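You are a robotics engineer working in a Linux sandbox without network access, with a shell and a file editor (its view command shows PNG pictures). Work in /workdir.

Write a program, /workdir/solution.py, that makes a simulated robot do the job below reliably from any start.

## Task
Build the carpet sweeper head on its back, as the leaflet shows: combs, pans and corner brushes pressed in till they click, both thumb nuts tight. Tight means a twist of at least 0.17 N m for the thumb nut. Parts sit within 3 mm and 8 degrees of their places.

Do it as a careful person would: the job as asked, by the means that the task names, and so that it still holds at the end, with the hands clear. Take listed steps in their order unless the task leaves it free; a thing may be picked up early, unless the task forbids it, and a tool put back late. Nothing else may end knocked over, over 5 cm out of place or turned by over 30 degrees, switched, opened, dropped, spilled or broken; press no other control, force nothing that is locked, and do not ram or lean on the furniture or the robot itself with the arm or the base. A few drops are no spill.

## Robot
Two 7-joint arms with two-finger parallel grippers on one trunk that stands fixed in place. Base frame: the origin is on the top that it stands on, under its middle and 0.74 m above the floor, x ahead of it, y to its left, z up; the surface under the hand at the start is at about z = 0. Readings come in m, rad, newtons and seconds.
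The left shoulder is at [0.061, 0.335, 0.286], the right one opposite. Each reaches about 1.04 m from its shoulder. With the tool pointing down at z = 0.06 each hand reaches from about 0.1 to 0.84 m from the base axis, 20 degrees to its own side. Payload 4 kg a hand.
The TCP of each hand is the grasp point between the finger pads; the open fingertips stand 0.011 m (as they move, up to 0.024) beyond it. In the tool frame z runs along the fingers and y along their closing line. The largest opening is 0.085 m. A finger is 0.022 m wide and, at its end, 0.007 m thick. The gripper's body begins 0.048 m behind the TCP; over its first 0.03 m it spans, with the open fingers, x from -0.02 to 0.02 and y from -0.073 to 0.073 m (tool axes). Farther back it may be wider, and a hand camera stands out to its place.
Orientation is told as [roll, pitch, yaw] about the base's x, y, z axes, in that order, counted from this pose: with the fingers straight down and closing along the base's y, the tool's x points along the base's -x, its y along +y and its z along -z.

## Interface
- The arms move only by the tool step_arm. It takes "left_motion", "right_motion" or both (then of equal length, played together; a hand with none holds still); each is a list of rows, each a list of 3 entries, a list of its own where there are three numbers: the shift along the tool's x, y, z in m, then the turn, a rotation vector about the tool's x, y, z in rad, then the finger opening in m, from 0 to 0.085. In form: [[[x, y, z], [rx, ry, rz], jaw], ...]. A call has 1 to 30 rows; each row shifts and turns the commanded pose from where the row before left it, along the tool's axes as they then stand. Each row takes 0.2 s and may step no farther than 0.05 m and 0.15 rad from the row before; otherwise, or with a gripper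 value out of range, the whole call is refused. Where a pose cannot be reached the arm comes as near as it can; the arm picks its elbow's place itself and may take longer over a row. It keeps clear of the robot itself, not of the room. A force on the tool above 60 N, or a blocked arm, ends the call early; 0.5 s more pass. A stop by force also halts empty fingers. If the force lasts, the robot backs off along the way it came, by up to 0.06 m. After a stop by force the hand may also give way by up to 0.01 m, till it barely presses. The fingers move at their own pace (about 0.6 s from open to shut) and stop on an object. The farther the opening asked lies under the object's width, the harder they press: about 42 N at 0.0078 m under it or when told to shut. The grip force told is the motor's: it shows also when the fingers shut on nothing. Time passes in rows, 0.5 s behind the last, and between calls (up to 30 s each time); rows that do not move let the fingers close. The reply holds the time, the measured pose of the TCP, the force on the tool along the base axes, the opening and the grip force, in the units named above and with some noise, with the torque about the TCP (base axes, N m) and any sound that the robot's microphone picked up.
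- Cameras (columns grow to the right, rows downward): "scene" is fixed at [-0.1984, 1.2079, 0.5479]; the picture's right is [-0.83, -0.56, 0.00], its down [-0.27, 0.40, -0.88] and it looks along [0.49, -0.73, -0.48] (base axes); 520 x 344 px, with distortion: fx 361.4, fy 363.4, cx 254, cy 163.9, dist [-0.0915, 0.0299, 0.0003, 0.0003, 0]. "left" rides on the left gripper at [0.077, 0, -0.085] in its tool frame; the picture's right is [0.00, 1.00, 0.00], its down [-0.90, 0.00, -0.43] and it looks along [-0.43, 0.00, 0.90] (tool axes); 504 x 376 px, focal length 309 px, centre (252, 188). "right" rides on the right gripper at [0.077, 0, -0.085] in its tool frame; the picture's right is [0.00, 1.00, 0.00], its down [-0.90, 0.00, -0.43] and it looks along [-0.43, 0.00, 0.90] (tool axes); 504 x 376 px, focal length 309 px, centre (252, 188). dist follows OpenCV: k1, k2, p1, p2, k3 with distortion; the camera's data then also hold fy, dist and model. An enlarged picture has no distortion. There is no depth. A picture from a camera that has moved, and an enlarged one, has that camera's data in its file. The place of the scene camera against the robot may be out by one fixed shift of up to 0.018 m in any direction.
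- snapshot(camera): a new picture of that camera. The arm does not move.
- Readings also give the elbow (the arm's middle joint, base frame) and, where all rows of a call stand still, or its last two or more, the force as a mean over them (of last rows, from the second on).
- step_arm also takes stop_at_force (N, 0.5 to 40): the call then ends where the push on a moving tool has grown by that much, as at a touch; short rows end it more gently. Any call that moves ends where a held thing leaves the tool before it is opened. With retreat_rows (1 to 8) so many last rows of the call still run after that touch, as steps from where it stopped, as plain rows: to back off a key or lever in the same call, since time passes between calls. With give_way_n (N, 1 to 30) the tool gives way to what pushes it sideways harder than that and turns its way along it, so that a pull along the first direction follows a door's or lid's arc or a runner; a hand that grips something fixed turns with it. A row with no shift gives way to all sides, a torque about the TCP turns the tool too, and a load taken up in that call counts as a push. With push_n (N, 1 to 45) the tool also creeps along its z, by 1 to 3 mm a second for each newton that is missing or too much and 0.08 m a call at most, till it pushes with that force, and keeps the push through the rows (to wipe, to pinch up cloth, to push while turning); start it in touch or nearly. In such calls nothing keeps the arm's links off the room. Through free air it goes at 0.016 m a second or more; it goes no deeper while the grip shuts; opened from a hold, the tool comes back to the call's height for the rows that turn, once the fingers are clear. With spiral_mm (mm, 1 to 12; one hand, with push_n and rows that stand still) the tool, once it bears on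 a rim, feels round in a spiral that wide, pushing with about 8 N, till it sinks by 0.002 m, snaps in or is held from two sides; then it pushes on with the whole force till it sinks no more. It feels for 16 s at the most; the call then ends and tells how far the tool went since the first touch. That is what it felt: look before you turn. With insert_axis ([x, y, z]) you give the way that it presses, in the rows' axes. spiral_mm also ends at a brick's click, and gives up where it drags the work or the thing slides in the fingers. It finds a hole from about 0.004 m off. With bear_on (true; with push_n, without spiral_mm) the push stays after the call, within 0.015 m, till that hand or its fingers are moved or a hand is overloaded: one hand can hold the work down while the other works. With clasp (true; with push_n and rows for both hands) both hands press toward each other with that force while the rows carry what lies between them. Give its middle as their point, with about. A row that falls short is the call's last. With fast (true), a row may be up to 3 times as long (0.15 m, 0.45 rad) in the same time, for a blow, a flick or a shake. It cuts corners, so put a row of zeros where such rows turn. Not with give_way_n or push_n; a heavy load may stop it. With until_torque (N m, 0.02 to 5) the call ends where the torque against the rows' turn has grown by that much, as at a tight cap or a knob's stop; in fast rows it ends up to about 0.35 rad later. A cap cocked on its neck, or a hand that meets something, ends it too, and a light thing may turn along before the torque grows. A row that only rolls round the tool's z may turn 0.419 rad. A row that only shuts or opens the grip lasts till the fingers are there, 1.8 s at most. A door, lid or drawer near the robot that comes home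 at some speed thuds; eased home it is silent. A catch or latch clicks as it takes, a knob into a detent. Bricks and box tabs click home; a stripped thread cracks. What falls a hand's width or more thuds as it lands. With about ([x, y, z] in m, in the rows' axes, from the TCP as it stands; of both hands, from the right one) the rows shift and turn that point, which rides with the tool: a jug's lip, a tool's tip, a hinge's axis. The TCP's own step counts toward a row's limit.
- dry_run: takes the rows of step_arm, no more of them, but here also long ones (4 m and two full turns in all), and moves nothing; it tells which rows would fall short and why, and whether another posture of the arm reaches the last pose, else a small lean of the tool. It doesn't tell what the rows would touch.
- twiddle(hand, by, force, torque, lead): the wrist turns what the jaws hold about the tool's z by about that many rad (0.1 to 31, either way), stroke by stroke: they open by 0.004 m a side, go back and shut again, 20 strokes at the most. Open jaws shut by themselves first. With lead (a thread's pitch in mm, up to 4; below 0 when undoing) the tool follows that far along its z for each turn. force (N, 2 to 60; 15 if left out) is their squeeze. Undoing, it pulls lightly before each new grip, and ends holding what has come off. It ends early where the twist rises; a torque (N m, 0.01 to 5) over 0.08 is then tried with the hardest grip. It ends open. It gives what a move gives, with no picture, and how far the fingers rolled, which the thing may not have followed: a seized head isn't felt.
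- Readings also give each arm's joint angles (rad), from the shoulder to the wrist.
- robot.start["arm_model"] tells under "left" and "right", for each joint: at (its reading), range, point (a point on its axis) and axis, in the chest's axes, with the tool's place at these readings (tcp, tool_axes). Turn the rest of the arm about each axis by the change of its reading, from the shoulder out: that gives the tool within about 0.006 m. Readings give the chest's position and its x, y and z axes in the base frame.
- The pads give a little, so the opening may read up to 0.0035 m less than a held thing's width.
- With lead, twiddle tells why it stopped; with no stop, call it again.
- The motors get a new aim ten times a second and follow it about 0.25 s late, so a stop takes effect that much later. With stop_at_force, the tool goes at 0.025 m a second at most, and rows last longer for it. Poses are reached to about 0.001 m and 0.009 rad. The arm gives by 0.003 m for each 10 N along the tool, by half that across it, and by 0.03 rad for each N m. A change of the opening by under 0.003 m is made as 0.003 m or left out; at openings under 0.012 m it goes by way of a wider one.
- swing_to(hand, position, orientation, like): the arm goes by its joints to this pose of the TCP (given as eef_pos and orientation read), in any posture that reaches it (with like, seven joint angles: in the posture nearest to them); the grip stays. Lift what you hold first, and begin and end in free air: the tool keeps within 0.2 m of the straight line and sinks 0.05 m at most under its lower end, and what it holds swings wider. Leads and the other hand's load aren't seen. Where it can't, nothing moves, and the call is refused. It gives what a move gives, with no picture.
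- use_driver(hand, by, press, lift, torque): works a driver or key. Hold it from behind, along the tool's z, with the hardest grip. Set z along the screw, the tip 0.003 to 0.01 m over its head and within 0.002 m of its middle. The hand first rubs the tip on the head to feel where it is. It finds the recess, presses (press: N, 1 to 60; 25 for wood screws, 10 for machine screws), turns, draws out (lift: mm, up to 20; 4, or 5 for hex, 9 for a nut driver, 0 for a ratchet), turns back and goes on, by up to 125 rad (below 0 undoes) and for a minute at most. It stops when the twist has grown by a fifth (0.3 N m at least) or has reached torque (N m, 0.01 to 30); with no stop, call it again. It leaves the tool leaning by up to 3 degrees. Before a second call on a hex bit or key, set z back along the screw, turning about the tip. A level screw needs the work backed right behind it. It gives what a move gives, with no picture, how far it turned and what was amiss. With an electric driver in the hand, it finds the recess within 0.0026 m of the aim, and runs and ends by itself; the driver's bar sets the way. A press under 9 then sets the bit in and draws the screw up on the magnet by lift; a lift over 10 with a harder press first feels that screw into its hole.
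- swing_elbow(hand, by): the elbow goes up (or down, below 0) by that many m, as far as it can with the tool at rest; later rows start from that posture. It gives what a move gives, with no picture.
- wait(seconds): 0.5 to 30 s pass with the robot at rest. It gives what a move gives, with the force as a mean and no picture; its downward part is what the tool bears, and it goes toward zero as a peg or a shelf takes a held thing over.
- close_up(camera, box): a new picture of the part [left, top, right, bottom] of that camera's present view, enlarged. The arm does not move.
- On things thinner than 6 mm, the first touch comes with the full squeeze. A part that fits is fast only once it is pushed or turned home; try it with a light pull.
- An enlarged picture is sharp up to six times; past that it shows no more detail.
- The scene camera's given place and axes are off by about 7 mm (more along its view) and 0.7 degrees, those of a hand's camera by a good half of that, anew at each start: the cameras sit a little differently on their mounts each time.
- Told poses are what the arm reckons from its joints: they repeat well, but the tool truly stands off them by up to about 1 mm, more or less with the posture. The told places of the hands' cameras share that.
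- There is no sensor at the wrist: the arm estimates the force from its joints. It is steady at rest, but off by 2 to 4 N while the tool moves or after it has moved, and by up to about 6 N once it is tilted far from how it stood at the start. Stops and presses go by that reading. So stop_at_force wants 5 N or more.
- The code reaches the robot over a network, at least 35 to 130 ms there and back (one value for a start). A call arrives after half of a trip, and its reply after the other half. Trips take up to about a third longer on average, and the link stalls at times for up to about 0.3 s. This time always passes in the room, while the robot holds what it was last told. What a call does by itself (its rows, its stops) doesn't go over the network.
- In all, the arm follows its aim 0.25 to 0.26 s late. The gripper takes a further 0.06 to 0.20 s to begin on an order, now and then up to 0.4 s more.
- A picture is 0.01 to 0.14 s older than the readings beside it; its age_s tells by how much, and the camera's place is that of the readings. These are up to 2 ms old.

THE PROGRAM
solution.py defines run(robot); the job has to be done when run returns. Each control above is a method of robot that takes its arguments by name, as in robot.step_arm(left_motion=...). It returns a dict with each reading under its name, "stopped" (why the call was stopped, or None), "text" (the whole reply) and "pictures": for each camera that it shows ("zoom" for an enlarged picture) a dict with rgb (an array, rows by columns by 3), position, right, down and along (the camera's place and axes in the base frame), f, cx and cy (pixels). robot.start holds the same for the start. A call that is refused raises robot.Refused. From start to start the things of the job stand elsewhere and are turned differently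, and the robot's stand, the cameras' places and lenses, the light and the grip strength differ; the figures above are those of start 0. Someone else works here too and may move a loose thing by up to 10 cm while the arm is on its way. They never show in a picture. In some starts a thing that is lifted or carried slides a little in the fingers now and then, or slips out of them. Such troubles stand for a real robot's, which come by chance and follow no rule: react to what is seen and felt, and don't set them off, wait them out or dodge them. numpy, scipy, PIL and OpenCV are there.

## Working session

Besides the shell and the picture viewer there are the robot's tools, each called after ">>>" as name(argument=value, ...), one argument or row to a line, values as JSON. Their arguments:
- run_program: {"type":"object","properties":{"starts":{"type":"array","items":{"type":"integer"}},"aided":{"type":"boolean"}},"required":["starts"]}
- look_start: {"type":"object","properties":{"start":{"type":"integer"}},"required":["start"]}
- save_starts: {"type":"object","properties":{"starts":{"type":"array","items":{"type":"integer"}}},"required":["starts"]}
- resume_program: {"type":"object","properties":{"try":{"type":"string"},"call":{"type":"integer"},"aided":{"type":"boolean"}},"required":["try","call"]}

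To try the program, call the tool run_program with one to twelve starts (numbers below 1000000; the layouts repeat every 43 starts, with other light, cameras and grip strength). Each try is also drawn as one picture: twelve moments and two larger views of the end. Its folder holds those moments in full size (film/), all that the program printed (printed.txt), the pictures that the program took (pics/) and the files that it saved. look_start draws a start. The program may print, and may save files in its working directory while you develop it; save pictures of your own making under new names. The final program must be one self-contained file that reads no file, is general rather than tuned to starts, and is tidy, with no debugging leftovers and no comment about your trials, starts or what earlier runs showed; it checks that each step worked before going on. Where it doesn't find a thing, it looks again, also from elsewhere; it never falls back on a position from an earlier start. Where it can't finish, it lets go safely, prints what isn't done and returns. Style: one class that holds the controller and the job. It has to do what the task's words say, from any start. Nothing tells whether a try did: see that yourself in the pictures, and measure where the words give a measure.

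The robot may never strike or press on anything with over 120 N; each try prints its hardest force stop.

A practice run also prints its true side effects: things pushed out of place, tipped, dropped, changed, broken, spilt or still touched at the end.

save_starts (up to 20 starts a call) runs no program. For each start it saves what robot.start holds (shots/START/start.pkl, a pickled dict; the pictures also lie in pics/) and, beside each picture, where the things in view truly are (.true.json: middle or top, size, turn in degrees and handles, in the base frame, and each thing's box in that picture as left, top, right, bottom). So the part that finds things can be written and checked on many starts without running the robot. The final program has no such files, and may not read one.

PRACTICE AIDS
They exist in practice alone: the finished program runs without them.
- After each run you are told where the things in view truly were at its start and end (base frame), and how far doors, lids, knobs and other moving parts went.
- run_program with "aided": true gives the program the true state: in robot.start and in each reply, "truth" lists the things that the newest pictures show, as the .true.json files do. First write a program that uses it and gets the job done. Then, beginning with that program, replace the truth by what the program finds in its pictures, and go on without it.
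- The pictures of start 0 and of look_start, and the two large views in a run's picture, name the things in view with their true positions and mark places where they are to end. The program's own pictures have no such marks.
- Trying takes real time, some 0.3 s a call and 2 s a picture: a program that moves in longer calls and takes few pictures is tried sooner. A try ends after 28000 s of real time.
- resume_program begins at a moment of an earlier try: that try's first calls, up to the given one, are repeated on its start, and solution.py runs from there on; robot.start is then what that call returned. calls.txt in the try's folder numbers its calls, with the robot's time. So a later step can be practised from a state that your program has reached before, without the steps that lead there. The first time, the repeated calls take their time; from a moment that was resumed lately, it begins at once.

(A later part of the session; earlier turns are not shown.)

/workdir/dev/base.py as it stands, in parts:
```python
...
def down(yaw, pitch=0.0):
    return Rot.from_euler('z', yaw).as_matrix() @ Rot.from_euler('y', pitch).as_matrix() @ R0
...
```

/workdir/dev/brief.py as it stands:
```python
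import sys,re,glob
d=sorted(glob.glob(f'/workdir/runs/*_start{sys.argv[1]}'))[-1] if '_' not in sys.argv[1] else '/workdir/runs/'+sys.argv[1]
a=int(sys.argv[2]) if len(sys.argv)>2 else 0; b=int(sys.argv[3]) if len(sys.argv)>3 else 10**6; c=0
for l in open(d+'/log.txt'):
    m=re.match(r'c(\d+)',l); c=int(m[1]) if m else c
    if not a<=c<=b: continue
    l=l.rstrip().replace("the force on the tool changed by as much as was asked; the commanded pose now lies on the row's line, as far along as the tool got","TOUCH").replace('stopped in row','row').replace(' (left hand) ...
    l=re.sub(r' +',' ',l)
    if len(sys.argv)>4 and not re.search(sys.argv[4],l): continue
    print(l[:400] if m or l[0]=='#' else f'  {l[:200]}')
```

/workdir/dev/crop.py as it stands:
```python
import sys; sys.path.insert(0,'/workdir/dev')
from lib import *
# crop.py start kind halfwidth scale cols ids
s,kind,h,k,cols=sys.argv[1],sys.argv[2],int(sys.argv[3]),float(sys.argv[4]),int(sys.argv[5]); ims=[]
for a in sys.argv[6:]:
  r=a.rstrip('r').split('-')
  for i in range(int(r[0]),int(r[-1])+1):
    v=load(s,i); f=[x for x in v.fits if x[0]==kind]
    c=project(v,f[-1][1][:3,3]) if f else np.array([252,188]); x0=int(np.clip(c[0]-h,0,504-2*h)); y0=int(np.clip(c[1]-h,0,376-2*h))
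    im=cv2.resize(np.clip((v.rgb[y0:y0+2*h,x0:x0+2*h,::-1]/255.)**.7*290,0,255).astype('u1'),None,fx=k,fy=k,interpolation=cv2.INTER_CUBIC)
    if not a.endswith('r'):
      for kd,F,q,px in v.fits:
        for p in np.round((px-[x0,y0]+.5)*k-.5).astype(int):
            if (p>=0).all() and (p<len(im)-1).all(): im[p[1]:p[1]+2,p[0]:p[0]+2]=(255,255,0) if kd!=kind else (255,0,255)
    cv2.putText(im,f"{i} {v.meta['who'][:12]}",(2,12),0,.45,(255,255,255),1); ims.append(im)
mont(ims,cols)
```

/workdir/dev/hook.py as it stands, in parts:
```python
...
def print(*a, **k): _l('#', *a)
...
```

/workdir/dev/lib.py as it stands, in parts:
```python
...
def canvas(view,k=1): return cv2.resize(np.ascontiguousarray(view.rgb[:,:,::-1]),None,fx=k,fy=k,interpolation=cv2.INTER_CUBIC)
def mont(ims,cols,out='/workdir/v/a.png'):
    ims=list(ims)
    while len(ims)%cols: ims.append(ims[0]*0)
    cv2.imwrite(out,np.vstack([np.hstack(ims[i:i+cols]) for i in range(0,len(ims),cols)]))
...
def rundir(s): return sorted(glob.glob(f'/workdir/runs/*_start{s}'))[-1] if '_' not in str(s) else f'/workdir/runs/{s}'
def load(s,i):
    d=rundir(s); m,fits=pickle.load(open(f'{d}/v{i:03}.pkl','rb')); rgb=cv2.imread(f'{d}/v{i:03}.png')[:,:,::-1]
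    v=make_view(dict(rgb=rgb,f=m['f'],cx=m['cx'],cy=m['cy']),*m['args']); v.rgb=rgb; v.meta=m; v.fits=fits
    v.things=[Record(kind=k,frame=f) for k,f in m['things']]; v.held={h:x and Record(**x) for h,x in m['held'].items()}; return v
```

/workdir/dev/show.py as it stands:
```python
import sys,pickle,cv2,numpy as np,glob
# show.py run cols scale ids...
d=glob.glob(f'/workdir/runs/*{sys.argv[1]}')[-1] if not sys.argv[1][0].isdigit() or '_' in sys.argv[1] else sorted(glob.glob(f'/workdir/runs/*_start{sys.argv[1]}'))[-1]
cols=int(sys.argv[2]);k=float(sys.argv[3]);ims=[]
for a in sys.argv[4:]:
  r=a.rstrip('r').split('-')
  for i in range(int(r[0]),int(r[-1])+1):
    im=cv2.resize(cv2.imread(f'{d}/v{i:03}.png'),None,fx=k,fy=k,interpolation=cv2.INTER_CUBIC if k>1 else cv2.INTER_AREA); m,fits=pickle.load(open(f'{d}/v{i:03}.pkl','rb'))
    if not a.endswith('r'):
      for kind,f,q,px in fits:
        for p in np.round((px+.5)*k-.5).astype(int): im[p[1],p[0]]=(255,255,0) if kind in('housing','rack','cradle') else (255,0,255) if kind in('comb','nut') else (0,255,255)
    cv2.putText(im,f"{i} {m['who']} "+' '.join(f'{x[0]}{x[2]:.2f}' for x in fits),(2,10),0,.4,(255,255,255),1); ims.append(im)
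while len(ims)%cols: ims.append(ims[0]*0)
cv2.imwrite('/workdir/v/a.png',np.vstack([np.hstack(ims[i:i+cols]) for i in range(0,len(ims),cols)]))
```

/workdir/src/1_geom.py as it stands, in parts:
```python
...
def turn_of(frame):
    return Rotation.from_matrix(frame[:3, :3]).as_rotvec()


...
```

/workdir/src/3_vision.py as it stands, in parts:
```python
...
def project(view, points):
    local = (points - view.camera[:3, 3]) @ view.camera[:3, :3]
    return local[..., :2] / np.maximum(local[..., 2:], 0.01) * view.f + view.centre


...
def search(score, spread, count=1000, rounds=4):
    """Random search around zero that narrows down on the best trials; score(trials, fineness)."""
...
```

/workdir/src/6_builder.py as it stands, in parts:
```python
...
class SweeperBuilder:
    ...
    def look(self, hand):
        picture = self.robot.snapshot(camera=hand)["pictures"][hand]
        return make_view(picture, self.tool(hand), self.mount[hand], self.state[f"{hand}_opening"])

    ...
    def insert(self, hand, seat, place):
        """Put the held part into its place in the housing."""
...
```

View /workdir/v/a.png

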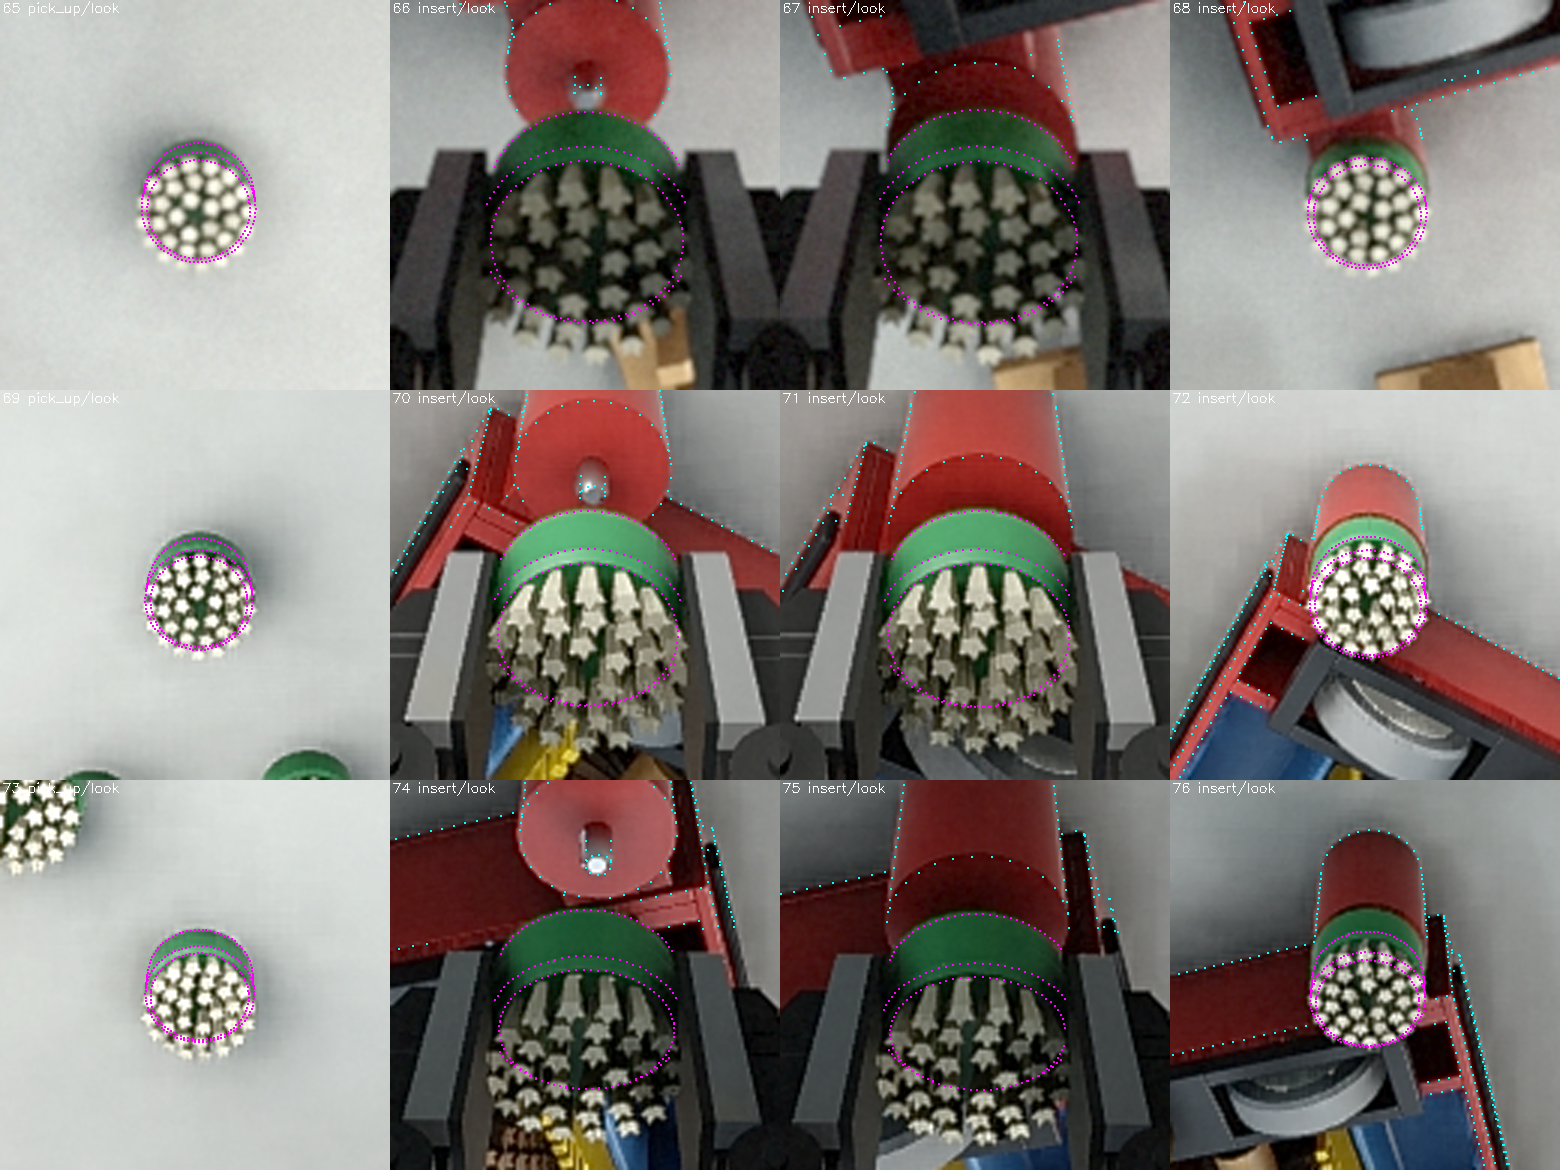

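```bash
cd /workdir; for s in 1 2 5 16 20; do echo == $s; python3 - $s <<'E'
import sys,re,glob
d=sorted(glob.glob(f'/workdir/runs/*_start{sys.argv[1]}'))[-1]
L=open(d+'/log.txt').read().split('\n'); out=''
for i,l in enumerate(L):
    l=re.sub(r' +',' ',l)
    if 'view' in l and 'insert/look' in l and 'housing' not in L[i+1]:
        f=re.sub(r' +',' ',L[i+1]); out+=f" v{l.split()[2]}"+f.replace(' fit','')
    if l.startswith('# contact'): out+=l
    if 'snap' in l: out+=' SNAP'+str(re.search(r'F \[.*, (.*?)\]',l)[1])
    if 'fingers rolled' in l: out+=' tw'+l.split('fingers rolled:')[1][:6]+('T' if 'twist' in l else l.split('strokes')[1][4:150])
    if 'left the tool' in l or 'Trouble' in l or 'blocked' in l or 'limit' in l: out+=' !!'+l[:200]
    if 'let_go/set_jaw' in l: print(out); out=''
print(out)
E
done
```

```text
== 1
 v10 comb q0.98 [-0.4 -0.4 -2.5] [-0.4 0.2 0. ] v11 comb q0.97 [-0. -0.1 -0.3] [-0.1 -0.3 0.1]# contact [ 0.1 -0.2 3.8] SNAP22.45

 v15 comb q0.99 [ 0.2 -0.3 -3.7] [-0.4 0.3 0.1] v16 comb q0.98 [ 0. -0.1 -0.1] [-0.1 -0. 0. ]# contact [ 0. -0.3 3.2] SNAP21.01
 v19 pan q0.88 [ 0.4 0.1 -0.4] [-0. 0.6 -0.1] v20 pan q0.85 [-0. 0. 0.] [0. 0.2 0. ]# contact [ 0.2 -0.2 0.7] SNAP12.49
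 v23 pan q0.81 [-0.1 0.1 0.5] [0.1 0.8 0.1] v24 pan q0.86 [-0. 0. 0.] [ 0. -0. -0.]# contact [-0.4 0.2 0.2] SNAP16.97
 v27 wheel q0.92 [-0.2 -0.1 0.4] [-0. -0.1 0. ] v28 wheel q0.89 [-0. -0. 0.1] [ 0. -0. 0.1]# contact [ 0.1 0.3 -0.1]
 v31 wheel q0.85 [1. 0. 0.4] [-0.1 0.4 -0. ] v32 wheel q0.82 [ 0.2 -0. -0.2] [-0.1 0.1 -0. ]# contact [ 0.4 -0.3 0.7]
 v35 wheel q0.91 [ 0. -0. 0.1] [0.1 0. 0.1] v36 wheel q0.89 [-0.2 0. 0.7] [ 0.1 -0.1 0. ]# contact [0.1 0.3 0.2]
 v39 wheel q0.78 [-0.4 0. -0.4] [-0.1 -0.2 -0.1] v40 wheel q0.73 [ 0.9 0.1 -2.5] [-0.1 0.3 -0.1]# contact [ 0.9 -0.5 4. ]
 v43 roller q0.85 [-0.3 -0. -0.2] [-0. 0. -0.1] v44 roller q0.84 [-0.1 0.1 0.1] [-0. 0. -0.]# contact [-0.3 -0.1 0. ]
 v47 roller q0.83 [-0. -0. 0.2] [0. 0.3 0. ] v48 roller q0.84 [ 0.1 -0.1 -0.2] [0. 0.2 0.1]# contact [-0.3 0.1 0.5]
 v51 guard q0.96 [ 0.4 0. -0.6] [ 0.1 -0. 0. ] v52 guard q0.96 [-0. 0. -0.1] [0. 0.1 0. ]# contact [0.2 0.2 0.2]
 v55 guard q0.93 [ 1.1 0. -0.9] [-0. 0. -0.1] v56 guard q0.92 [ 0.1 -0. -0. ] [ 0. -0.2 0. ]# contact [-0.5 -0.4 0.7]
 v59 nut q0.99 [ 1.5 0. -2.5] [ 0. -0.2 0. ] v60 nut q0.91 [ 0.4 0. -0.5] [ 0. -0.2 0. ]# contact [0.4 0.1 7.2] tw 1.92 | stopped: the grip shut on nothing tw 0.0 || stopped: the jaws are shut, and hold nothing tw 0.0 || stopped: the jaws are shut, and hold nothing tw 0.0 || stopped: the jaws are shut, and hold nothing
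 v63 nut q1.00 [ 0.9 -0. -2. ] [-0. -1.8 -0. ] v64 nut q0.95 [ 0.4 0. -0.5] [-0. 0.2 -0. ]# contact [-0.1 0.3 7.3] tw 17.62 tw 15.53 tw 4.259T
 v67 brush q0.83 [ 2.2 -0.2 1.1] [ 0.1 3.3 -0. ] v68 brush q0.84 [-0. 0. -0.] [0. 0.2 0. ]# contact [-0.1 -0. 0.8] SNAP31.86
 v71 brush q0.60 [-0.4 0. -1.4] [ 0. 2.6 -0. ] v72 brush q0.61 [-0.3 -0. 0.3] [ 0. 0.1 -0. ]# contact [0.3 0.4 2. ] SNAP27.49
 v75 brush q0.62 [-0.6 0.1 0.6] [ 0. 4.4 -0. ] v76 brush q0.60 [ 0.2 0. -0.8] [ 0. 1.3 -0. ]# contact [0.2 1.2 2.3] SNAP28.41
 v79 brush q0.65 [ 2.2 -0. -1.9] [ 0. 1.5 -0. ] v80 brush q0.61 [ 0.6 0.1 -1.1] [ 0. 0.2 -0. ]# contact [-0. 0.2 12.1]

== 2
 v10 comb q0.97 [ 0.3 -0. -2.7] [ 0. -0.7 0. ] v11 comb q0.96 [ 0.2 -0.2 -2.7] [ 0.1 -0.4 0.1]# contact [0.3 1.1 7.4] SNAP15.86
 v14 comb q1.00 [-0.6 -0.1 -3.1] [-0.1 0.2 0. ] v15 comb q0.99 [-0.1 0. -0.4] [-0. -0.2 -0. ]# contact [0.5 0.1 4.4] SNAP26.17
 v18 pan q0.86 [ 0.2 0.1 -0.2] [ 0.1 0.8 -0. ] v19 pan q0.81 [-0. 0.1 -0. ] [0. 0.2 0. ]# contact [ 0.2 -0.3 1.2] SNAP24.99
 v22 pan q0.58 [-0.6 -0. -1.8] [0.1 2.9 0. ] v23 pan q0.55 [ 0.2 -0. -0.2] [0. 0.1 0.1] SNAP-0.4# contact [0.4 0.5 1. ]
 v26 wheel q0.86 [-0.1 0. -0.1] [-0. -0. -0.] v27 wheel q0.78 [ 0.3 -0.1 -0.4] [0. 0.1 0.1]# contact [-0.2 -0.3 0.7]
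 v30 wheel q0.87 [-0.2 -0. 0.7] [-0.1 -0.1 0. ] v31 wheel q0.89 [-0. -0. 0.1] [ 0. -0. 0.]# contact [0.2 0.4 0.3]
 v34 wheel q0.90 [-0.3 -0. 1.3] [-0. -0.1 0.1] v35 wheel q0.80 [-0.1 -0. 0. ] [-0.1 -0. 0. ]# contact [-0.1 0.2 1. ]
 v38 wheel q0.89 [-0.6 0. 1.1] [ 0.1 -0.3 -0.1] v39 wheel q0.85 [ 0. 0. -0.] [ 0. 0. -0.1]# contact [-0.4 -0.4 0.3]
 v42 roller q0.82 [ 0. 0.1 -0.2] [-0. 0. -0.2] v43 roller q0.82 [-0.1 0.2 -0.1] [-0. 0.2 -0.1]# contact [-0.2 -0.2 0.4]

 v47 roller q0.72 [-0.3 -0. -0.7] [0. 0.2 0.2] v48 roller q0.67 [ 0. -0. -0.4] [ 0. -0.6 0. ]# contact [0.1 0.7 0.4]
 v51 guard q0.42 [-2.1 -0.8 3.5] [ 0.3 -2.6 0. ] v52 guard q0.36 [-0.8 1. 5.7] [-0.2 -5.5 0. ]# contact [-0.6 -0.6 6.8]
 v55 guard q0.92 [-0.6 0. -0.6] [-0.1 0.1 0. ] v56 guard q0.91 [-0.1 0. 0.2] [-0.1 0.2 -0. ]# contact [ 0.3 1.4 15.7]
 v59 nut q0.95 [ 0. -0. -2.1] [ 0. -0.1 0. ] !!c422 t609 r insert/settle n2 [263.1 343.3 96.1] F [-1.8, 1.3, 1.5] o23.2 g43 stops so far: 1 | stopped in row 2 (right hand): the arm was blocked (hand on something outside); the commanded pose is now !! raise Trouble(f"the {hand} hand was stopped on its way") !!<run_path>.Trouble: the right hand was stopped on its way
== 5
 v10 comb q0.97 [-0. -0. -2.3] [-0.2 -0.1 -0.1] v11 comb q0.95 [0. 0. 0.2] [ 0. -0.1 -0. ] SNAP-0.4# contact [0.2 0.7 1.6]
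 v14 comb q0.90 [ 0.3 -0.3 -2.9] [-0. 0.8 -0.1] v15 comb q0.84 [0.2 0. 0.2] [-0. -0.3 0.1]# contact [-0.1 0.6 3.5] SNAP30.17
 v18 pan q0.76 [ 0.3 0.1 -0.1] [-0.1 1.3 -0.1] v19 pan q0.82 [-0. 0. -0.1] [-0. 0.1 -0. ]# contact [ 0.6 -0.7 2.1] SNAP14.45
 v22 pan q0.81 [ 0.2 0.1 -0.2] [ 0. 0.5 -0. ] v23 pan q0.86 [ 0.1 0. -0.1] [-0. -0.2 -0.1]# contact [-0.2 -0.7 0.8] SNAP17.24
 v26 wheel q0.81 [0.4 0. 4. ] [-0.4 0.2 -0. ] v27 wheel q0.75 [-0. -0.1 0.4] [-0.3 -0.1 -0.1]# contact [ 0.1 -0.6 0.5]
 v30 wheel q0.87 [-0.3 -0. 0.5] [ 0.1 -0.1 -0.1] v31 wheel q0.83 [ 0. 0. -0.] [ 0. 0. -0.1]# contact [0.2 0.6 1. ]
 v34 wheel q0.88 [-0.7 -0.1 1.9] [-0.1 -0.3 -0. ] v35 wheel q0.87 [-0.2 -0. 0.2] [-0. -0.1 -0. ]# contact [-0.4 -0.1 -0. ]
 v38 wheel q0.82 [-0.2 0.1 0.7] [-0.2 -0.1 -0. ] v39 wheel q0.79 [ 0. -0. 0.] [ 0. -0. -0.1]# contact [-0.1 0.8 0.3]
 v42 roller q0.83 [-0.4 -0. -0.1] [ 0. -0.4 -0.1] v43 roller q0.84 [-0. 0.1 -0.1] [-0. -0. -0.1]# contact [-0.5 0.2 0.3]
 v46 roller q0.78 [-0.3 0. -0.6] [-0. -0.6 -0.1] v47 roller q0.75 [-0.1 0.2 0.3] [-0. 0.4 -0.1]# contact [ 0.2 0.6 -0.2]
 v50 guard q0.48 [ 0.6 0.2 -0. ] [-0. 1.8 0.3] v51 guard q0.49 [0.2 0.1 0.3] [-0. -1. 0.3]# contact [ 0.9 -0.1 15.5]
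 v54 guard q0.91 [ 0.5 0. -0.3] [ 0. -0.3 0.1] v55 guard q0.91 [-0. -0.1 -0. ] [-0. 0.1 0.1]# contact [0.3 0.8 0.3]
 v58 nut q0.96 [ 1.1 -0. -1.9] [-0. -0.2 -0. ] v59 nut q0.94 [ 0.2 -0. -0.2] [-0. -0.7 -0. ]# contact [-0.5 -0. 6.3] tw 14.48 tw 15.53 tw 7.645T
 v62 nut q0.94 [ 0.5 0. -1.5] [-0. 0.1 0. ] v63 nut q0.86 [ 0.2 0. -0.3] [-0. 0. 0.]# contact [-0.1 -0.2 6.8] tw 17.62 tw 15.35 tw 5.411T
 v66 brush q0.74 [-1.3 -0. 2.2] [ 0. 3.8 -0. ] v67 brush q0.74 [-0.9 -0. 1.1] [-0.1 1.2 0. ]# contact [-0.7 0.5 -1.6] SNAP19.54
 v70 brush q0.71 [ 2.4 -0.3 -1.6] [ 0.1 1.2 -0. ] v71 brush q0.75 [ 0.2 0. -0.6] [-0. 0.8 0. ]# contact [-0.6 -0.3 2.9] SNAP29.42
 v74 brush q0.57 [-0.3 -0.1 -2.8] [ 0.1 2.6 -0. ] v75 brush q0.64 [-7.2 -0.1 -0.4] [ 0.1 -0.3 -0. ]# contact [-0.1 0.1 12.7]
 v78 brush q0.64 [ 0.4 0.1 -2.3] [-0. -0. 0.] v79 brush q0.60 [ 1.2 -0.2 -1.8] [ 0. 1.1 -0. ]# contact [-0.1 -0.4 14.4]

== 16
 v10 comb q0.93 [-0.2 -0. -1.1] [ 0. 0.9 -0. ] v11 comb q0.96 [-0. -0. -1.] [ 0.1 -0.1 0. ]# contact [0.2 0.9 3.1] SNAP17.78
 v14 comb q0.96 [-0.8 0.1 -3.1] [-0.1 0.4 -0. ] v15 comb q0.96 [-0. 0. 0.1] [-0. -0. -0.]# contact [ 0.4 -0. 4. ] SNAP19.2
 v18 pan q0.80 [-0.6 0.2 -1.2] [-0. 1.7 -0.1] v19 pan q0.82 [ 0. 0. -0.] [0. 0.2 0. ]# contact [ 0.7 -0.4 2. ] SNAP20.13
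 v22 pan q0.78 [-2.4 0.1 -1. ] [ 0.1 5.2 -0. ] v23 pan q0.77 [-0. 0. 0.] [0. 0.2 0.1]# contact [ 0.4 -0.1 3.1] SNAP26.49
 v26 wheel q0.95 [-0.3 0. -0.3] [ 0. -0.1 -0.1] v27 wheel q0.86 [ 0.1 -0. -0.1] [-0.1 0.1 -0.1]# contact [0.2 0.5 0.8]
 v30 wheel q0.79 [-0.4 0. -0.3] [-0.2 -0.2 -0.1] v31 wheel q0.82 [ 0. -0.1 0.1] [-0.1 0. -0. ]# contact [-0.1 -0.1 1. ]
 v34 wheel q0.93 [-0.7 0.1 1.6] [ 0. -0.3 -0.1] v35 wheel q0.87 [ 0.1 0. -0.2] [ 0. 0.1 -0.1]# contact [-0.1 0.6 1. ]
 v38 wheel q0.87 [-0.7 -0. 1.1] [ 0. -0.3 -0. ] v39 wheel q0.84 [ 0.1 -0. -0.1] [-0. 0. -0.]# contact [0. 0.1 0.4]
 v42 roller q0.84 [-0.5 0.1 -1.2] [-0. 0.2 0.1] v43 roller q0.79 [-0.1 0.1 -0.1] [-0. 0.3 -0. ]# contact [-0.4 -0.7 0.6]
 v46 roller q0.76 [-0.6 0.1 -0.5] [-0. 0.1 0.1] v47 roller q0.78 [ 0.1 0.1 -0.1] [-0. 0.1 -0. ]# contact [-0.4 0.1 0.4]
 v50 guard q0.95 [-1.1 0. -1.2] [-0. 0.5 -0.1] v51 guard q0.91 [ 0.1 0. -0.1] [-0. -0. 0.]# contact [ 0.3 0.2 -0.1]
 v54 guard q0.90 [ 0.7 -0. -0.5] [ 0. 0.3 -0. ] v55 guard q0.91 [ 0. -0.1 0.1] [ 0. -0.1 0.1]# contact [0.4 0.2 0.7]
 v58 nut q0.95 [ 0.9 -0. -2.2] [-0. -0.1 -0. ] v59 nut q0.94 [ 0. -0. -0.] [ 0. -0.1 -0. ]# contact [ 0. -0. 7.] tw 14.66 tw 15.70 tw 4.957T
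 v62 nut q0.97 [ 0.7 0.1 -3. ] [ 0. -0.2 0. ] v63 nut q0.92 [ 0.2 0. -0.2] [ 0. -0. 0.]# contact [-0.1 -0.3 7.1] tw 17.45 tw 15.70 tw 4.503T
 v66 brush q0.59 [-2.5 -0.1 2. ] [-0. 6.5 0. ] v67 brush q0.67 [-0.9 0.2 -1.6] [-0.1 5.4 0. ]# contact [ 0.2 -0.2 10. ] SNAP28.43
 v70 brush q0.75 [-0.2 -0.1 -2.8] [0. 2.1 0. ] v71 brush q0.68 [-0.1 0.1 0.1] [-0. 0.3 -0. ]# contact [0.1 0. 3. ] SNAP18.63
 v74 brush q0.64 [ 0.1 -0. -0.6] [-0. 3.2 0. ] v75 brush q0.65 [ 0.1 -0. -0.3] [ 0. 0.2 -0. ]# contact [-0.3 1.2 3.4] SNAP27.34
 v78 brush q0.53 [ 2.2 0.1 -5.6] [ 0. -0.2 -0. ] v79 brush q0.55 [ 1.6 0.6 -2.4] [-0.2 0.2 0.1]# contact [ 0.2 -0.8 13. ] !!c588 t1252 l insert/bear n4 [365.4 290.1 69. ] F [1.06, 2.03, 61.02] o27.6 g50 stops so far: 1, the hardest at 62 N | stopped in row 3 (left hand): the force on the tool passed its limit at 62 N (the 

== 20
 v10 comb q0.98 [-0.2 -0.2 -2.4] [-0. 0.8 -0.1] v11 comb q0.98 [-0. 0.1 0.2] [-0.1 0. -0.1]# contact [ 0.2 -0.5 2.6] SNAP27.66
 v14 comb q1.00 [-0.4 -0.1 -2.6] [-0.2 0.5 -0.3] v15 comb q0.99 [-0. 0.1 -0.7] [-0.1 0.2 -0.1]# contact [-0. -0. 4.3] SNAP19.53
 v18 pan q0.78 [ 0.7 0.1 -0.2] [-0.1 1.7 -0.2] v19 pan q0.80 [-0. 0. -0.] [-0. -0.1 -0. ]# contact [ 0.7 -0.2 2. ] SNAP12.29
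 v22 pan q0.76 [0.6 0.1 0.1] [-0.1 1. -0.2] v23 pan q0.79 [ 0.1 0.1 -0.2] [-0.1 0. -0. ]# contact [0.1 0.4 1.2] SNAP23.61
 v26 wheel q0.84 [-0. -0. 0.4] [-0.1 0. -0.1] v27 wheel q0.85 [ 0.2 0. -0.3] [-0.1 0.1 -0.1]# contact [-0.6 0.3 1.6]
 v30 wheel q0.90 [-0. 0. 0.4] [-0. -0. -0.] v31 wheel q0.88 [ 0.2 0. -0.3] [ 0. 0.1 -0.1]# contact [-0.1 0.7 1.5]
 v34 wheel q0.85 [ 0.1 0. -0.1] [-0. 0.1 -0.1] v35 wheel q0.81 [ 0.3 0. -0.7] [ 0. 0.1 -0.1]# contact [ 0.1 -0.5 1.3]
 v38 wheel q0.88 [-0.6 0. 1.1] [ 0.1 -0.2 -0.1] v39 wheel q0.85 [ 0.2 0. -0.3] [-0. 0.1 -0.1]# contact [0.4 0.3 1.1]
 v42 roller q0.82 [-0. -0.1 -0.7] [-0. 0.1 -0.2] v43 roller q0.79 [-0.1 0.3 -0. ] [-0.1 0.3 -0.1]# contact [-0.2 0.1 0.9]
 v46 roller q0.81 [ 0.1 -0.1 -0.3] [ 0. 0. -0.] v47 roller q0.83 [ 0. 0.2 -0. ] [-0.1 -0. -0.1]# contact [ 0.2 -0.1 0.5]
 v50 guard q0.93 [-0. -0. 1.] [-0. -0.7 -0. ] v51 guard q0.95 [ 0.1 -0. -0. ] [-0. -0.1 -0. ]# contact [-0.3 -0.3 -0.1]
 v54 guard q0.94 [ 0.4 -0. -1. ] [ 0. 0.2 -0. ] v55 guard q0.89 [-0. 0. -0.1] [-0.1 0.1 -0.1]# contact [0.2 0.1 0.6]

 v59 nut q1.00 [ 1.5 -0.1 -2.1] [-0. -1.2 -0. ] v60 nut q0.96 [ 0.1 -0. -0.2] [-0. 0.1 -0. ]# contact [-0. -0. 6.7] tw 17.10 tw 15.53 tw 2.321T
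 v63 nut q0.93 [ 0.8 -0. -2.4] [ 0. -0.3 0. ] v64 nut q0.88 [ 0.1 0. -0.3] [-0. 0.5 0. ]# contact [-0.4 -0.5 7.3] tw 15.18 tw 15.70 tw 6.51 T
 v67 brush q0.73 [-1.6 0.1 2.6] [-0. 3.2 0. ] v68 brush q0.71 [-0.3 -0. 0.3] [-0. 0.7 0. ]# contact [ 0.6 -1. -0.1] SNAP21.36
 v71 brush q0.80 [-0.5 -0.1 0.7] [ 0.1 2.7 -0. ] v72 brush q0.75 [-0. 0.1 -0.1] [ 0. 0.5 -0. ]# contact [-0.1 -0.2 1.3] SNAP17.72
 v75 brush q0.65 [ 2.8 0. -3.5] [-0. 2.7 0. ] v76 brush q0.60 [ 0.3 -0. -1.4] [-0. 2.9 0. ]# contact [-0.2 -0. 15.2]
```

```bash
cd /workdir; python3 dev/show.py 2 3 1.2 50-52; cp v/a.png v/b.png;  python3 dev/show.py 5 3 1.2 49-51; cp v/a.png v/c.png; python3 dev/show.py 1 3 1.2 59-61; python3 -c "
import cv2,numpy as np
cv2.imwrite('v/a.png',np.vstack([cv2.imread(f'v/{x}.png') for x in 'bca']))"; grep -n -B3 -A22 "view 50 " runs/011_start2/log.txt | cut -c1-170 | tail -22; grep -A12 "view 60 " runs/011_start1/log.txt | cut -c1-200
```

```text
453-   fit guard mask q0.77 [-1.  -0.1  0.1] [0.  0.  0.1]
454-   fit guard q0.99 [ 0.1 -0.1  0.1] [0. 0. 0.]
455-c349 t520 r pick_up/grasp n3 [403.2 -58.4  64.3] F [-1.3, -0.6, 0.2] o34.8 g0 
456-c350 t520 r pick_up/grasp/settle n2 [403.8 -59.8  65.4] F [-2.2, 0.1, 0.3] o34.8 g0 
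457-c351 t523 r pick_up/grasp/feel n9 [402.6 -61.   24.8] F [-2.6, -0.2, 0.7] o34.8 g0 
458-c352 t524 r pick_up/grasp/settle n2 [403.  -58.5  24.9] F [-2.6, -0.2, -0.4] o34.8 g0 
459-c353 t525 r pick_up/grasp/settle n2 [403.3 -59.4  24.7] F [-1.6, -0.2, -0.6] o34.8 g0 
460-c354 t526 r pick_up/grasp/set_jaw n2 [403.4 -59.4  24.7] F [-2.0, -0.39, -0.84] o0.0 g34 
461-c355 t528 r pick_up n4 [403.2 -59.6  55. ] F [-1.1, 0.5, -1.4] o0.0 g35 
462-c357 t530 r insert/travel n10 [288.4 143.1 105.4] F [-1.1, -0.8, 0.8] o0.0 g35 
463-c358 view 51 insert/look
464-   fit guard q0.42 [-2.1 -0.8  3.5] [ 0.3 -2.6  0. ]
465-   fit housing mask q0.78 [ 0.4 -1.8  0. ] [-0.  -0.1  0.1]
466-   fit housing q0.67 [1.8 1.7 0.1] [-0.1 -0.  -0.8]
467-c359 t532 r insert n2 [290.8 142.3  93.2] F [-1.5, 0.4, -0.3] o0.0 g34 
468-c360 view 52 insert/look
469-   fit guard q0.36 [-0.8  1.   5.7] [-0.2 -5.5  0. ]
470-   fit housing mask q0.97 [ 0.1 -0.   0. ] [-0.  -0.1 -0.1]
471-   fit housing q0.66 [-0.3 -0.1  0. ] [-0.  -0.   0.1]
472-c361 t533 r insert/settle n2 [290.6 142.7  99.1] F [-1.0, -0.1, 1.0] o0.0 g34 
473-c362 t534 r insert n3 [290.7 142.7  99. ] F [-1.0, -0.15, 0.95] o0.0 g34 
474-c363 t536 r insert/feel n6 [290.  142.4  84.2] F [-2.4, -0.9, 1.7] o0.0 g35 stopped in row 6 (right hand): the force on the tool changed by as much as was asked; the 
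c449 view 60 insert/look
   fit nut q0.91 [ 0.4  0.  -0.5] [ 0.  -0.2  0. ]
   fit housing mask q0.93 [-0.6  0.2 -0.1] [-0.  -0.1 -0.2]
   fit housing q0.79 [ 0.3 -0.1 -0.1] [-0.   0.   0.1]
c450 t654 r insert/settle n2 [263.2 258.4  86.9] F [1.5, 0.5, -1.7] o23.1 g46 
c451 t655 r insert/settle n2 [264.5 258.9  87.1] F [1.1, 1.0, -0.4] o23.1 g47 
c452 t656 r insert/settle n2 [264.5 258.9  87. ] F [0.8, 0.2, -0.4] o23.1 g47 
c453 t657 r insert/settle n2 [263.  259.4  87. ] F [0.8, 0.8, -1.8] o23.1 g47 
c454 t658 r insert/settle n2 [264.5 258.8  86.7] F [2.2, -0.8, -0.4] o23.1 g47 
c455 t659 r insert/settle n2 [263.4 259.7  87.7] F [1.5, 0.6, -2.2] o23.1 g47 
c456 t660 r insert n3 [263.5 259.6  87.5] F [1.42, 0.61, -2.2] o23.1 g47 
c457 t661 r insert/feel n4 [264.3 259.1  83.2] F [-0.1, 0.4, 2.7] o23.1 g47 stopped in row 3 (right hand): the force on the tool changed by as much as was asked; the commanded pose now lies on the row
#    contact [0.4 0.1 7.2]
```

View /workdir/v/a.png

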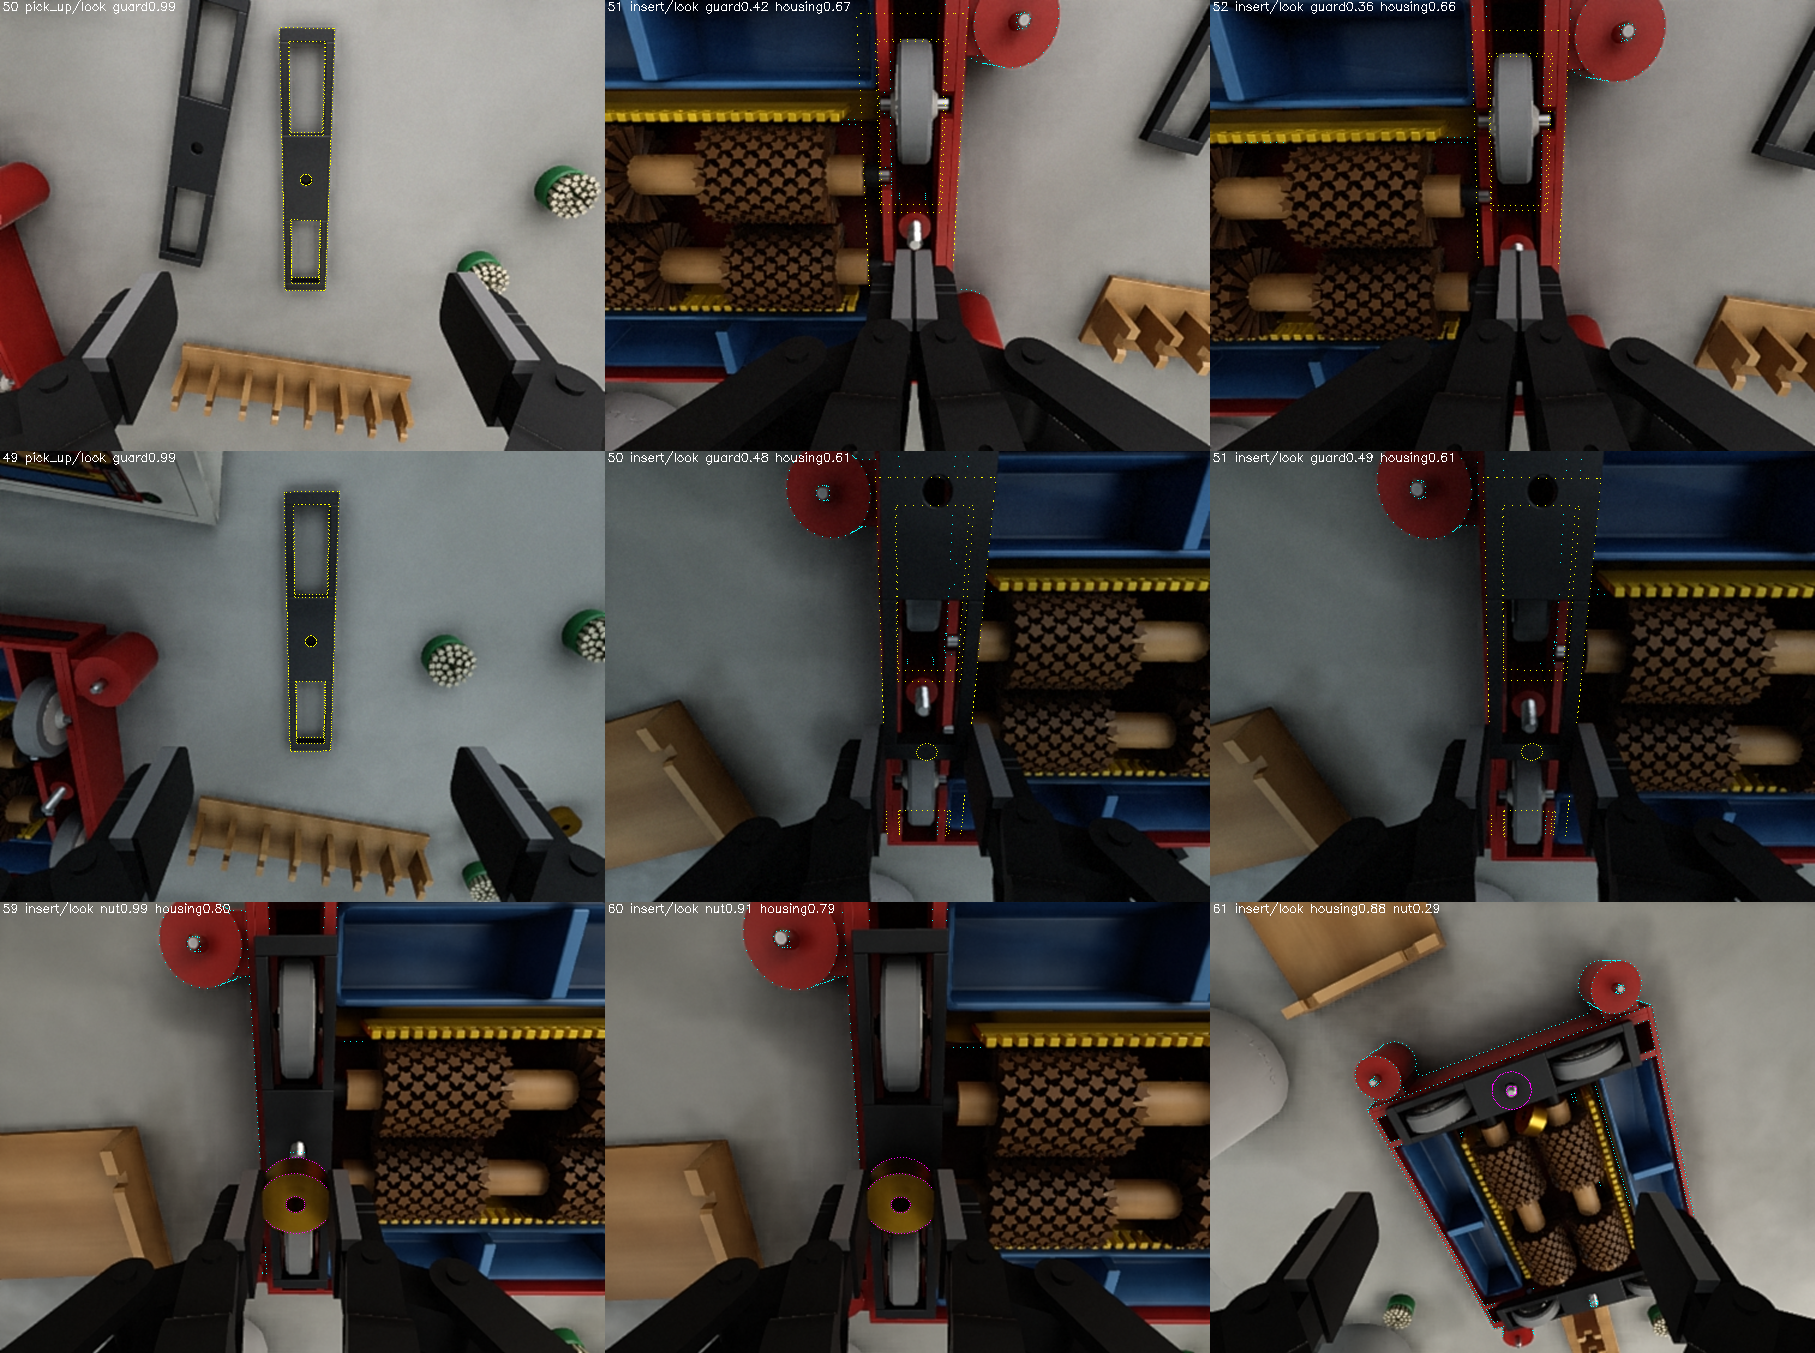

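```bash
cd /workdir; python3 dev/brief.py 1 437 496 | cut -c1-190 | grep -v 'fit housing'; grep -n "twiddle" runs/011_start1/calls.txt | head -3 | cut -c1-300
```

```text
c437 view 58 pick_up/look
   fit nut mask q0.66 [ 2.8 1.5 -0.7] [0. 0. 0.]
   fit nut q0.96 [-0.1 -1.4 0. ] [ 0. -0. -0.]
c438 t637 r pick_up/grasp n3 [ 473.1 -396.4 64.2] F [1.1, 2.2, 1.1] o30.0 g0
c439 t640 r pick_up/grasp/feel n9 [ 473.3 -396.3 25.4] F [-0.8, 1.2, 0.5] o30.0 g0
c440 t641 r pick_up/grasp/set_jaw n2 [ 473.3 -396.3 25.4] F [-0.68, 1.15, 0.62] o23.1 g47
c441 t642 r pick_up n4 [ 473.5 -396.6 55.2] F [-0.2, 1.4, -1.7] o23.1 g47
c443 t648 r insert/travel n25 [265.1 259. 106.3] F [0.0, 1.7, -1.2] o23.1 g47
c444 view 59 insert/look
   fit nut q0.99 [ 1.5 0. -2.5] [ 0. -0.2 0. ]
c445 t650 r insert n3 [265. 258.6 87.7] F [-0.4, 1.6, -1.1] o23.1 g48
c446 t651 r insert/settle n2 [264.7 258.4 87.7] F [-0.7, 1.0, -0.5] o23.1 g47
c447 t652 r insert/settle n2 [264.3 259.4 88.6] F [-0.4, 0.5, -1.0] o23.1 g47
c448 t653 r insert/settle n2 [264.1 259.3 87.7] F [-1.3, 2.0, -1.2] o23.1 g47
c449 view 60 insert/look
   fit nut q0.91 [ 0.4 0. -0.5] [ 0. -0.2 0. ]
c450 t654 r insert/settle n2 [263.2 258.4 86.9] F [1.5, 0.5, -1.7] o23.1 g46
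c451 t655 r insert/settle n2 [264.5 258.9 87.1] F [1.1, 1.0, -0.4] o23.1 g47
c452 t656 r insert/settle n2 [264.5 258.9 87. ] F [0.8, 0.2, -0.4] o23.1 g47
c453 t657 r insert/settle n2 [263. 259.4 87. ] F [0.8, 0.8, -1.8] o23.1 g47
c454 t658 r insert/settle n2 [264.5 258.8 86.7] F [2.2, -0.8, -0.4] o23.1 g47
c455 t659 r insert/settle n2 [263.4 259.7 87.7] F [1.5, 0.6, -2.2] o23.1 g47
c456 t660 r insert n3 [263.5 259.6 87.5] F [1.42, 0.61, -2.2] o23.1 g47
c457 t661 r insert/feel n4 [264.3 259.1 83.2] F [-0.1, 0.4, 2.7] o23.1 g47 row 3: TOUCH
# contact [0.4 0.1 7.2]
c458 t662 r insert/bear n4 [263.7 259.1 83.2] F [0.78, 1.62, -0.26] o23.1 g47
c459 t682 r insert n0 [263.2 260. 85.5] F [-0.66, 1.23, -0.06] o0.0 g34 fingers rolled: 1.92 | strokes: 2 | stopped: the grip shut on nothing
# twiddle [-0.7 1. 9.5]
c460 t684 r insert n0 [263.2 260. 85.5] F [-0.68, 1.23, -0.06] o0.0 g34 fingers rolled: 0.0 | strokes: 0 | stopped: the jaws are shut, and hold nothing
# twiddle [-0.7 1. 9.5]
c461 t686 r insert n0 [263.2 260. 85.5] F [-0.69, 1.27, -0.09] o0.0 g34 fingers rolled: 0.0 | strokes: 0 | stopped: the jaws are shut, and hold nothing
# twiddle [-0.7 1. 9.5]
c462 t688 r insert n0 [263.2 260. 85.5] F [-0.69, 1.26, -0.09] o0.0 g34 fingers rolled: 0.0 | strokes: 0 | stopped: the jaws are shut, and hold nothing
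# twiddle [-0.7 1. 9.5]
c463 t689 r insert/let_go/set_jaw n2 [263.2 260. 85.5] F [-0.68, 1.28, -0.1] o30.0 g0
c464 t691 r insert/let_go n4 [262.5 260.4 131.2] F [0.1, 0.0, -2.3] o30.0 g0
c465 t692 r insert n3 [261.6 260.6 190.8] F [0.1, 2.8, -1.2] o85.2 g0
c466 view 61 insert/look
   fit nut q0.29 [ 1.7 -0.9 -1.4] [0.3 0.8 0. ]
c468 t698 r pick_up/travel n20 [ 458.6 -277.4 143. ] F [0.6, 1.9, 1.9] o85.2 g0
c469 view 62 pick_up/look
   fit nut mask q0.67 [ 1.6 2.4 -0.7] [0. 0. 0.]
   fit nut q0.86 [ 0.3 -1.4 0. ] [ 0. 0. -0.]
c470 t700 r pick_up/grasp n3 [ 461.8 -275.6 63.8] F [-0.2, -1.0, -1.6] o30.3 g0
c471 t702 r pick_up/grasp/feel n8 [ 461.6 -275.6 25. ] F [-0.2, 1.3, 1.7] o30.3 g0
c472 t703 r pick_up/grasp/set_jaw n2 [ 461.7 -276. 25.2] F [-0.06, -0.13, -0.15] o24.3 g48
c473 t704 r pick_up n4 [ 461.5 -275.9 55.2] F [-1.5, 0.7, -1.1] o24.3 g48
c475 t711 r insert/travel n30 [384.3 -51.9 107.5] F [1.7, 1.3, -0.4] o24.3 g47
c476 t716 r insert/travel n19 [269.4 59.4 107.1] F [0.5, 1.3, -1.0] o24.3 g47
c477 view 63 insert/look
   fit nut q1.00 [ 0.9 -0. -2. ] [-0. -1.8 -0. ]
c478 t717 r insert n3 [268.1 57.5 87.5] F [1.0, 0.0, 0.3] o24.3 g46
c479 view 64 insert/look
   fit nut q0.95 [ 0.4 0. -0.5] [-0. 0.2 -0. ]
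c480 t719 r insert n3 [267.9 57.6 87.6] F [0.86, 0.01, 0.38] o24.3 g47
c481 t720 r insert/feel n4 [268.1 57.7 82.9] F [0.3, -0.3, -1.0] o24.0 g47 row 4: TOUCH
# contact [-0.1 0.3 7.3]
c482 t721 r insert/bear n4 [268.1 57.7 82.9] F [0.04, -0.7, 1.04] o24.0 g47
c483 t785 r insert n0 [267.8 58.2 80.5] F [-0.82, 1.82, -0.35] o36.0 g0 fingers rolled: 17.628 | strokes: 6
# twiddle [-0.4 0.8 4.9]
c484 t856 r insert n0 [265.7 57.8 79.1] F [-0.11, 1.53, -1.09] o35.1 g0 fingers rolled: 15.533 | strokes: 6
# twiddle [-2.5 0.4 3.5]
c485 t892 r insert n0 [266.4 57.3 79. ] F [0.44, 1.69, -0.74] o35.1 g0 fingers rolled: 4.259 | strokes: 4 | stopped: the twist at the wrist rose to the torque asked for
# twiddle [-1.8 -0.1 3.4]
c486 t894 r insert/let_go/set_jaw n2 [266.4 57.3 79. ] F [0.54, 1.58, -0.72] o30.0 g0
c487 t895 r insert/let_go n4 [266.4 56.1 124.3] F [-1.4, 0.9, -0.6] o30.0 g0
c488 t897 r insert n3 [267.2 54.1 184.3] F [1.5, 1.0, -0.1] o85.2 g0
c489 view 65 insert/look
   fit nut q0.91 [ 0.2 -0.7 3. ] [1.5 0.8 0. ]
c491 t913 r pick_up/park/travel n30 [ 224.1 -694.1 413.2] F [0.7, 0.0, 0.7] o85.2 g0
c492 t914 r pick_up/park/travel n2 [ 188. -705.8 422.2] F [0.6, -0.1, 2.2] o85.2 g0
c494 t920 l pick_up/travel n30 [546.1 34.1 394.5] F [-2.4, 1.4, -0.3] o85.2 g0
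c495 t924 l pick_up/travel n14 [ 236.3 -284.2 140.3] F [-2.0, 1.3, 1.8] o85.2 g0
c496 view 66 pick_up/look
   fit brush mask q0.72 [ 6.7 2.3 -0.1] [-0. 0. 0.]
   fit brush q0.70 [-3.1 0.4 0. ] [-0. -0. 0.]
459:459 682.1 s twiddle
460:460 684.2 s twiddle
461:461 686.2 s twiddle
```

```bash
cd /workdir
cat > dev/t_x.py <<'E'
import sys; sys.path.insert(0,'dev')
from lib import *
n=len(glob.glob(rundir(20)+'/v*.pkl')); v=load(20,n)
for t in v.things:
    if t.kind in('brush','housing','rack','cradle','leaflet'): print(t.kind,t.frame[:3,3]*1e3,np.degrees(turn_of(t.frame)))
ims=[]
for i in range(1,9):
    w=load(20,i); im=canvas(w,1)
    for t in v.things:
        if t.kind=='brush':
            p=project(w,t.frame[:3,3]); cv2.circle(im,(int(p[0]),int(p[1])),14,(0,0,255),1)
    ims.append(im)
mont([ims[k] for k in (2,3,6,7)]+[canvas(load(4,11)),canvas(v)],3)
E
python3 dev/t_x.py; python3 - <<'E'
import pickle
s=pickle.load(open('/workdir/shots/1/start.pkl','rb'))
print(s['arm_model']['left'])
E
```

```text
housing [315.56 129.63   1.12] [-0.27 -0.2  88.31]
leaflet [602.72 163.55   0.  ] [0.   0.   0.58]
cradle [205.18 476.3    0.83] [-0.08 -0.26 56.47]
rack [ 293.26 -176.03    1.53] [ 0.26  0.19 94.91]
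brush [68.57 54.54  0.07] [   0.01   -0.02 -101.29]
brush [391.31  -7.64  45.63] [-0.27 -0.2  88.31]
brush [231.38  -2.91  44.79] [-0.27 -0.2  88.31]
brush [239.35 266.97  44.6 ] [-0.27 -0.2  88.31]
{'at': [-0.02793, 0.40684, -0.69813, 1.62909, 0.27576, 1.20498, 2.41239], 'range': [[-3.05433, 3.05433], [-2.19911, 2.19911], [-3.05433, 3.05433], [0.03491, 2.53073], [-3.05433, 3.05433], [-2.04204, 2.04204], [-3.05433, 3.05433]], 'point': [[0.06, 0.33, -0.1283], [0.0598, 0.3354, 0.0], [0.1429, 0.3441, 0.1932], [0.2225, 0.3414, 0.3881], [0.3641, 0.2067, 0.3155], [0.4378, 0.1406, 0.2777], [0.4379, 0.1403, 0.1103]], 'axis': [[0.0, 0.0, -1.0], [-0.0279, 0.9996, 0.0], [0.3955, 0.011, 0.9184], [0.5688, 0.7822, -0.2544], [0.6969, -0.6226, -0.3561], [0.6662, 0.7457, 0.0], [0.0013, -0.0011, -1.0]], 'slides': [False, False, False, False, False, False, False], 'tcp': [0.4381, 0.1401, -0.0318], 'tool_axes': [[-1.0, -0.0001, -0.0013], [-0.0001, 1.0, -0.0011], [0.0013, -0.0011, -1.0]]}
```

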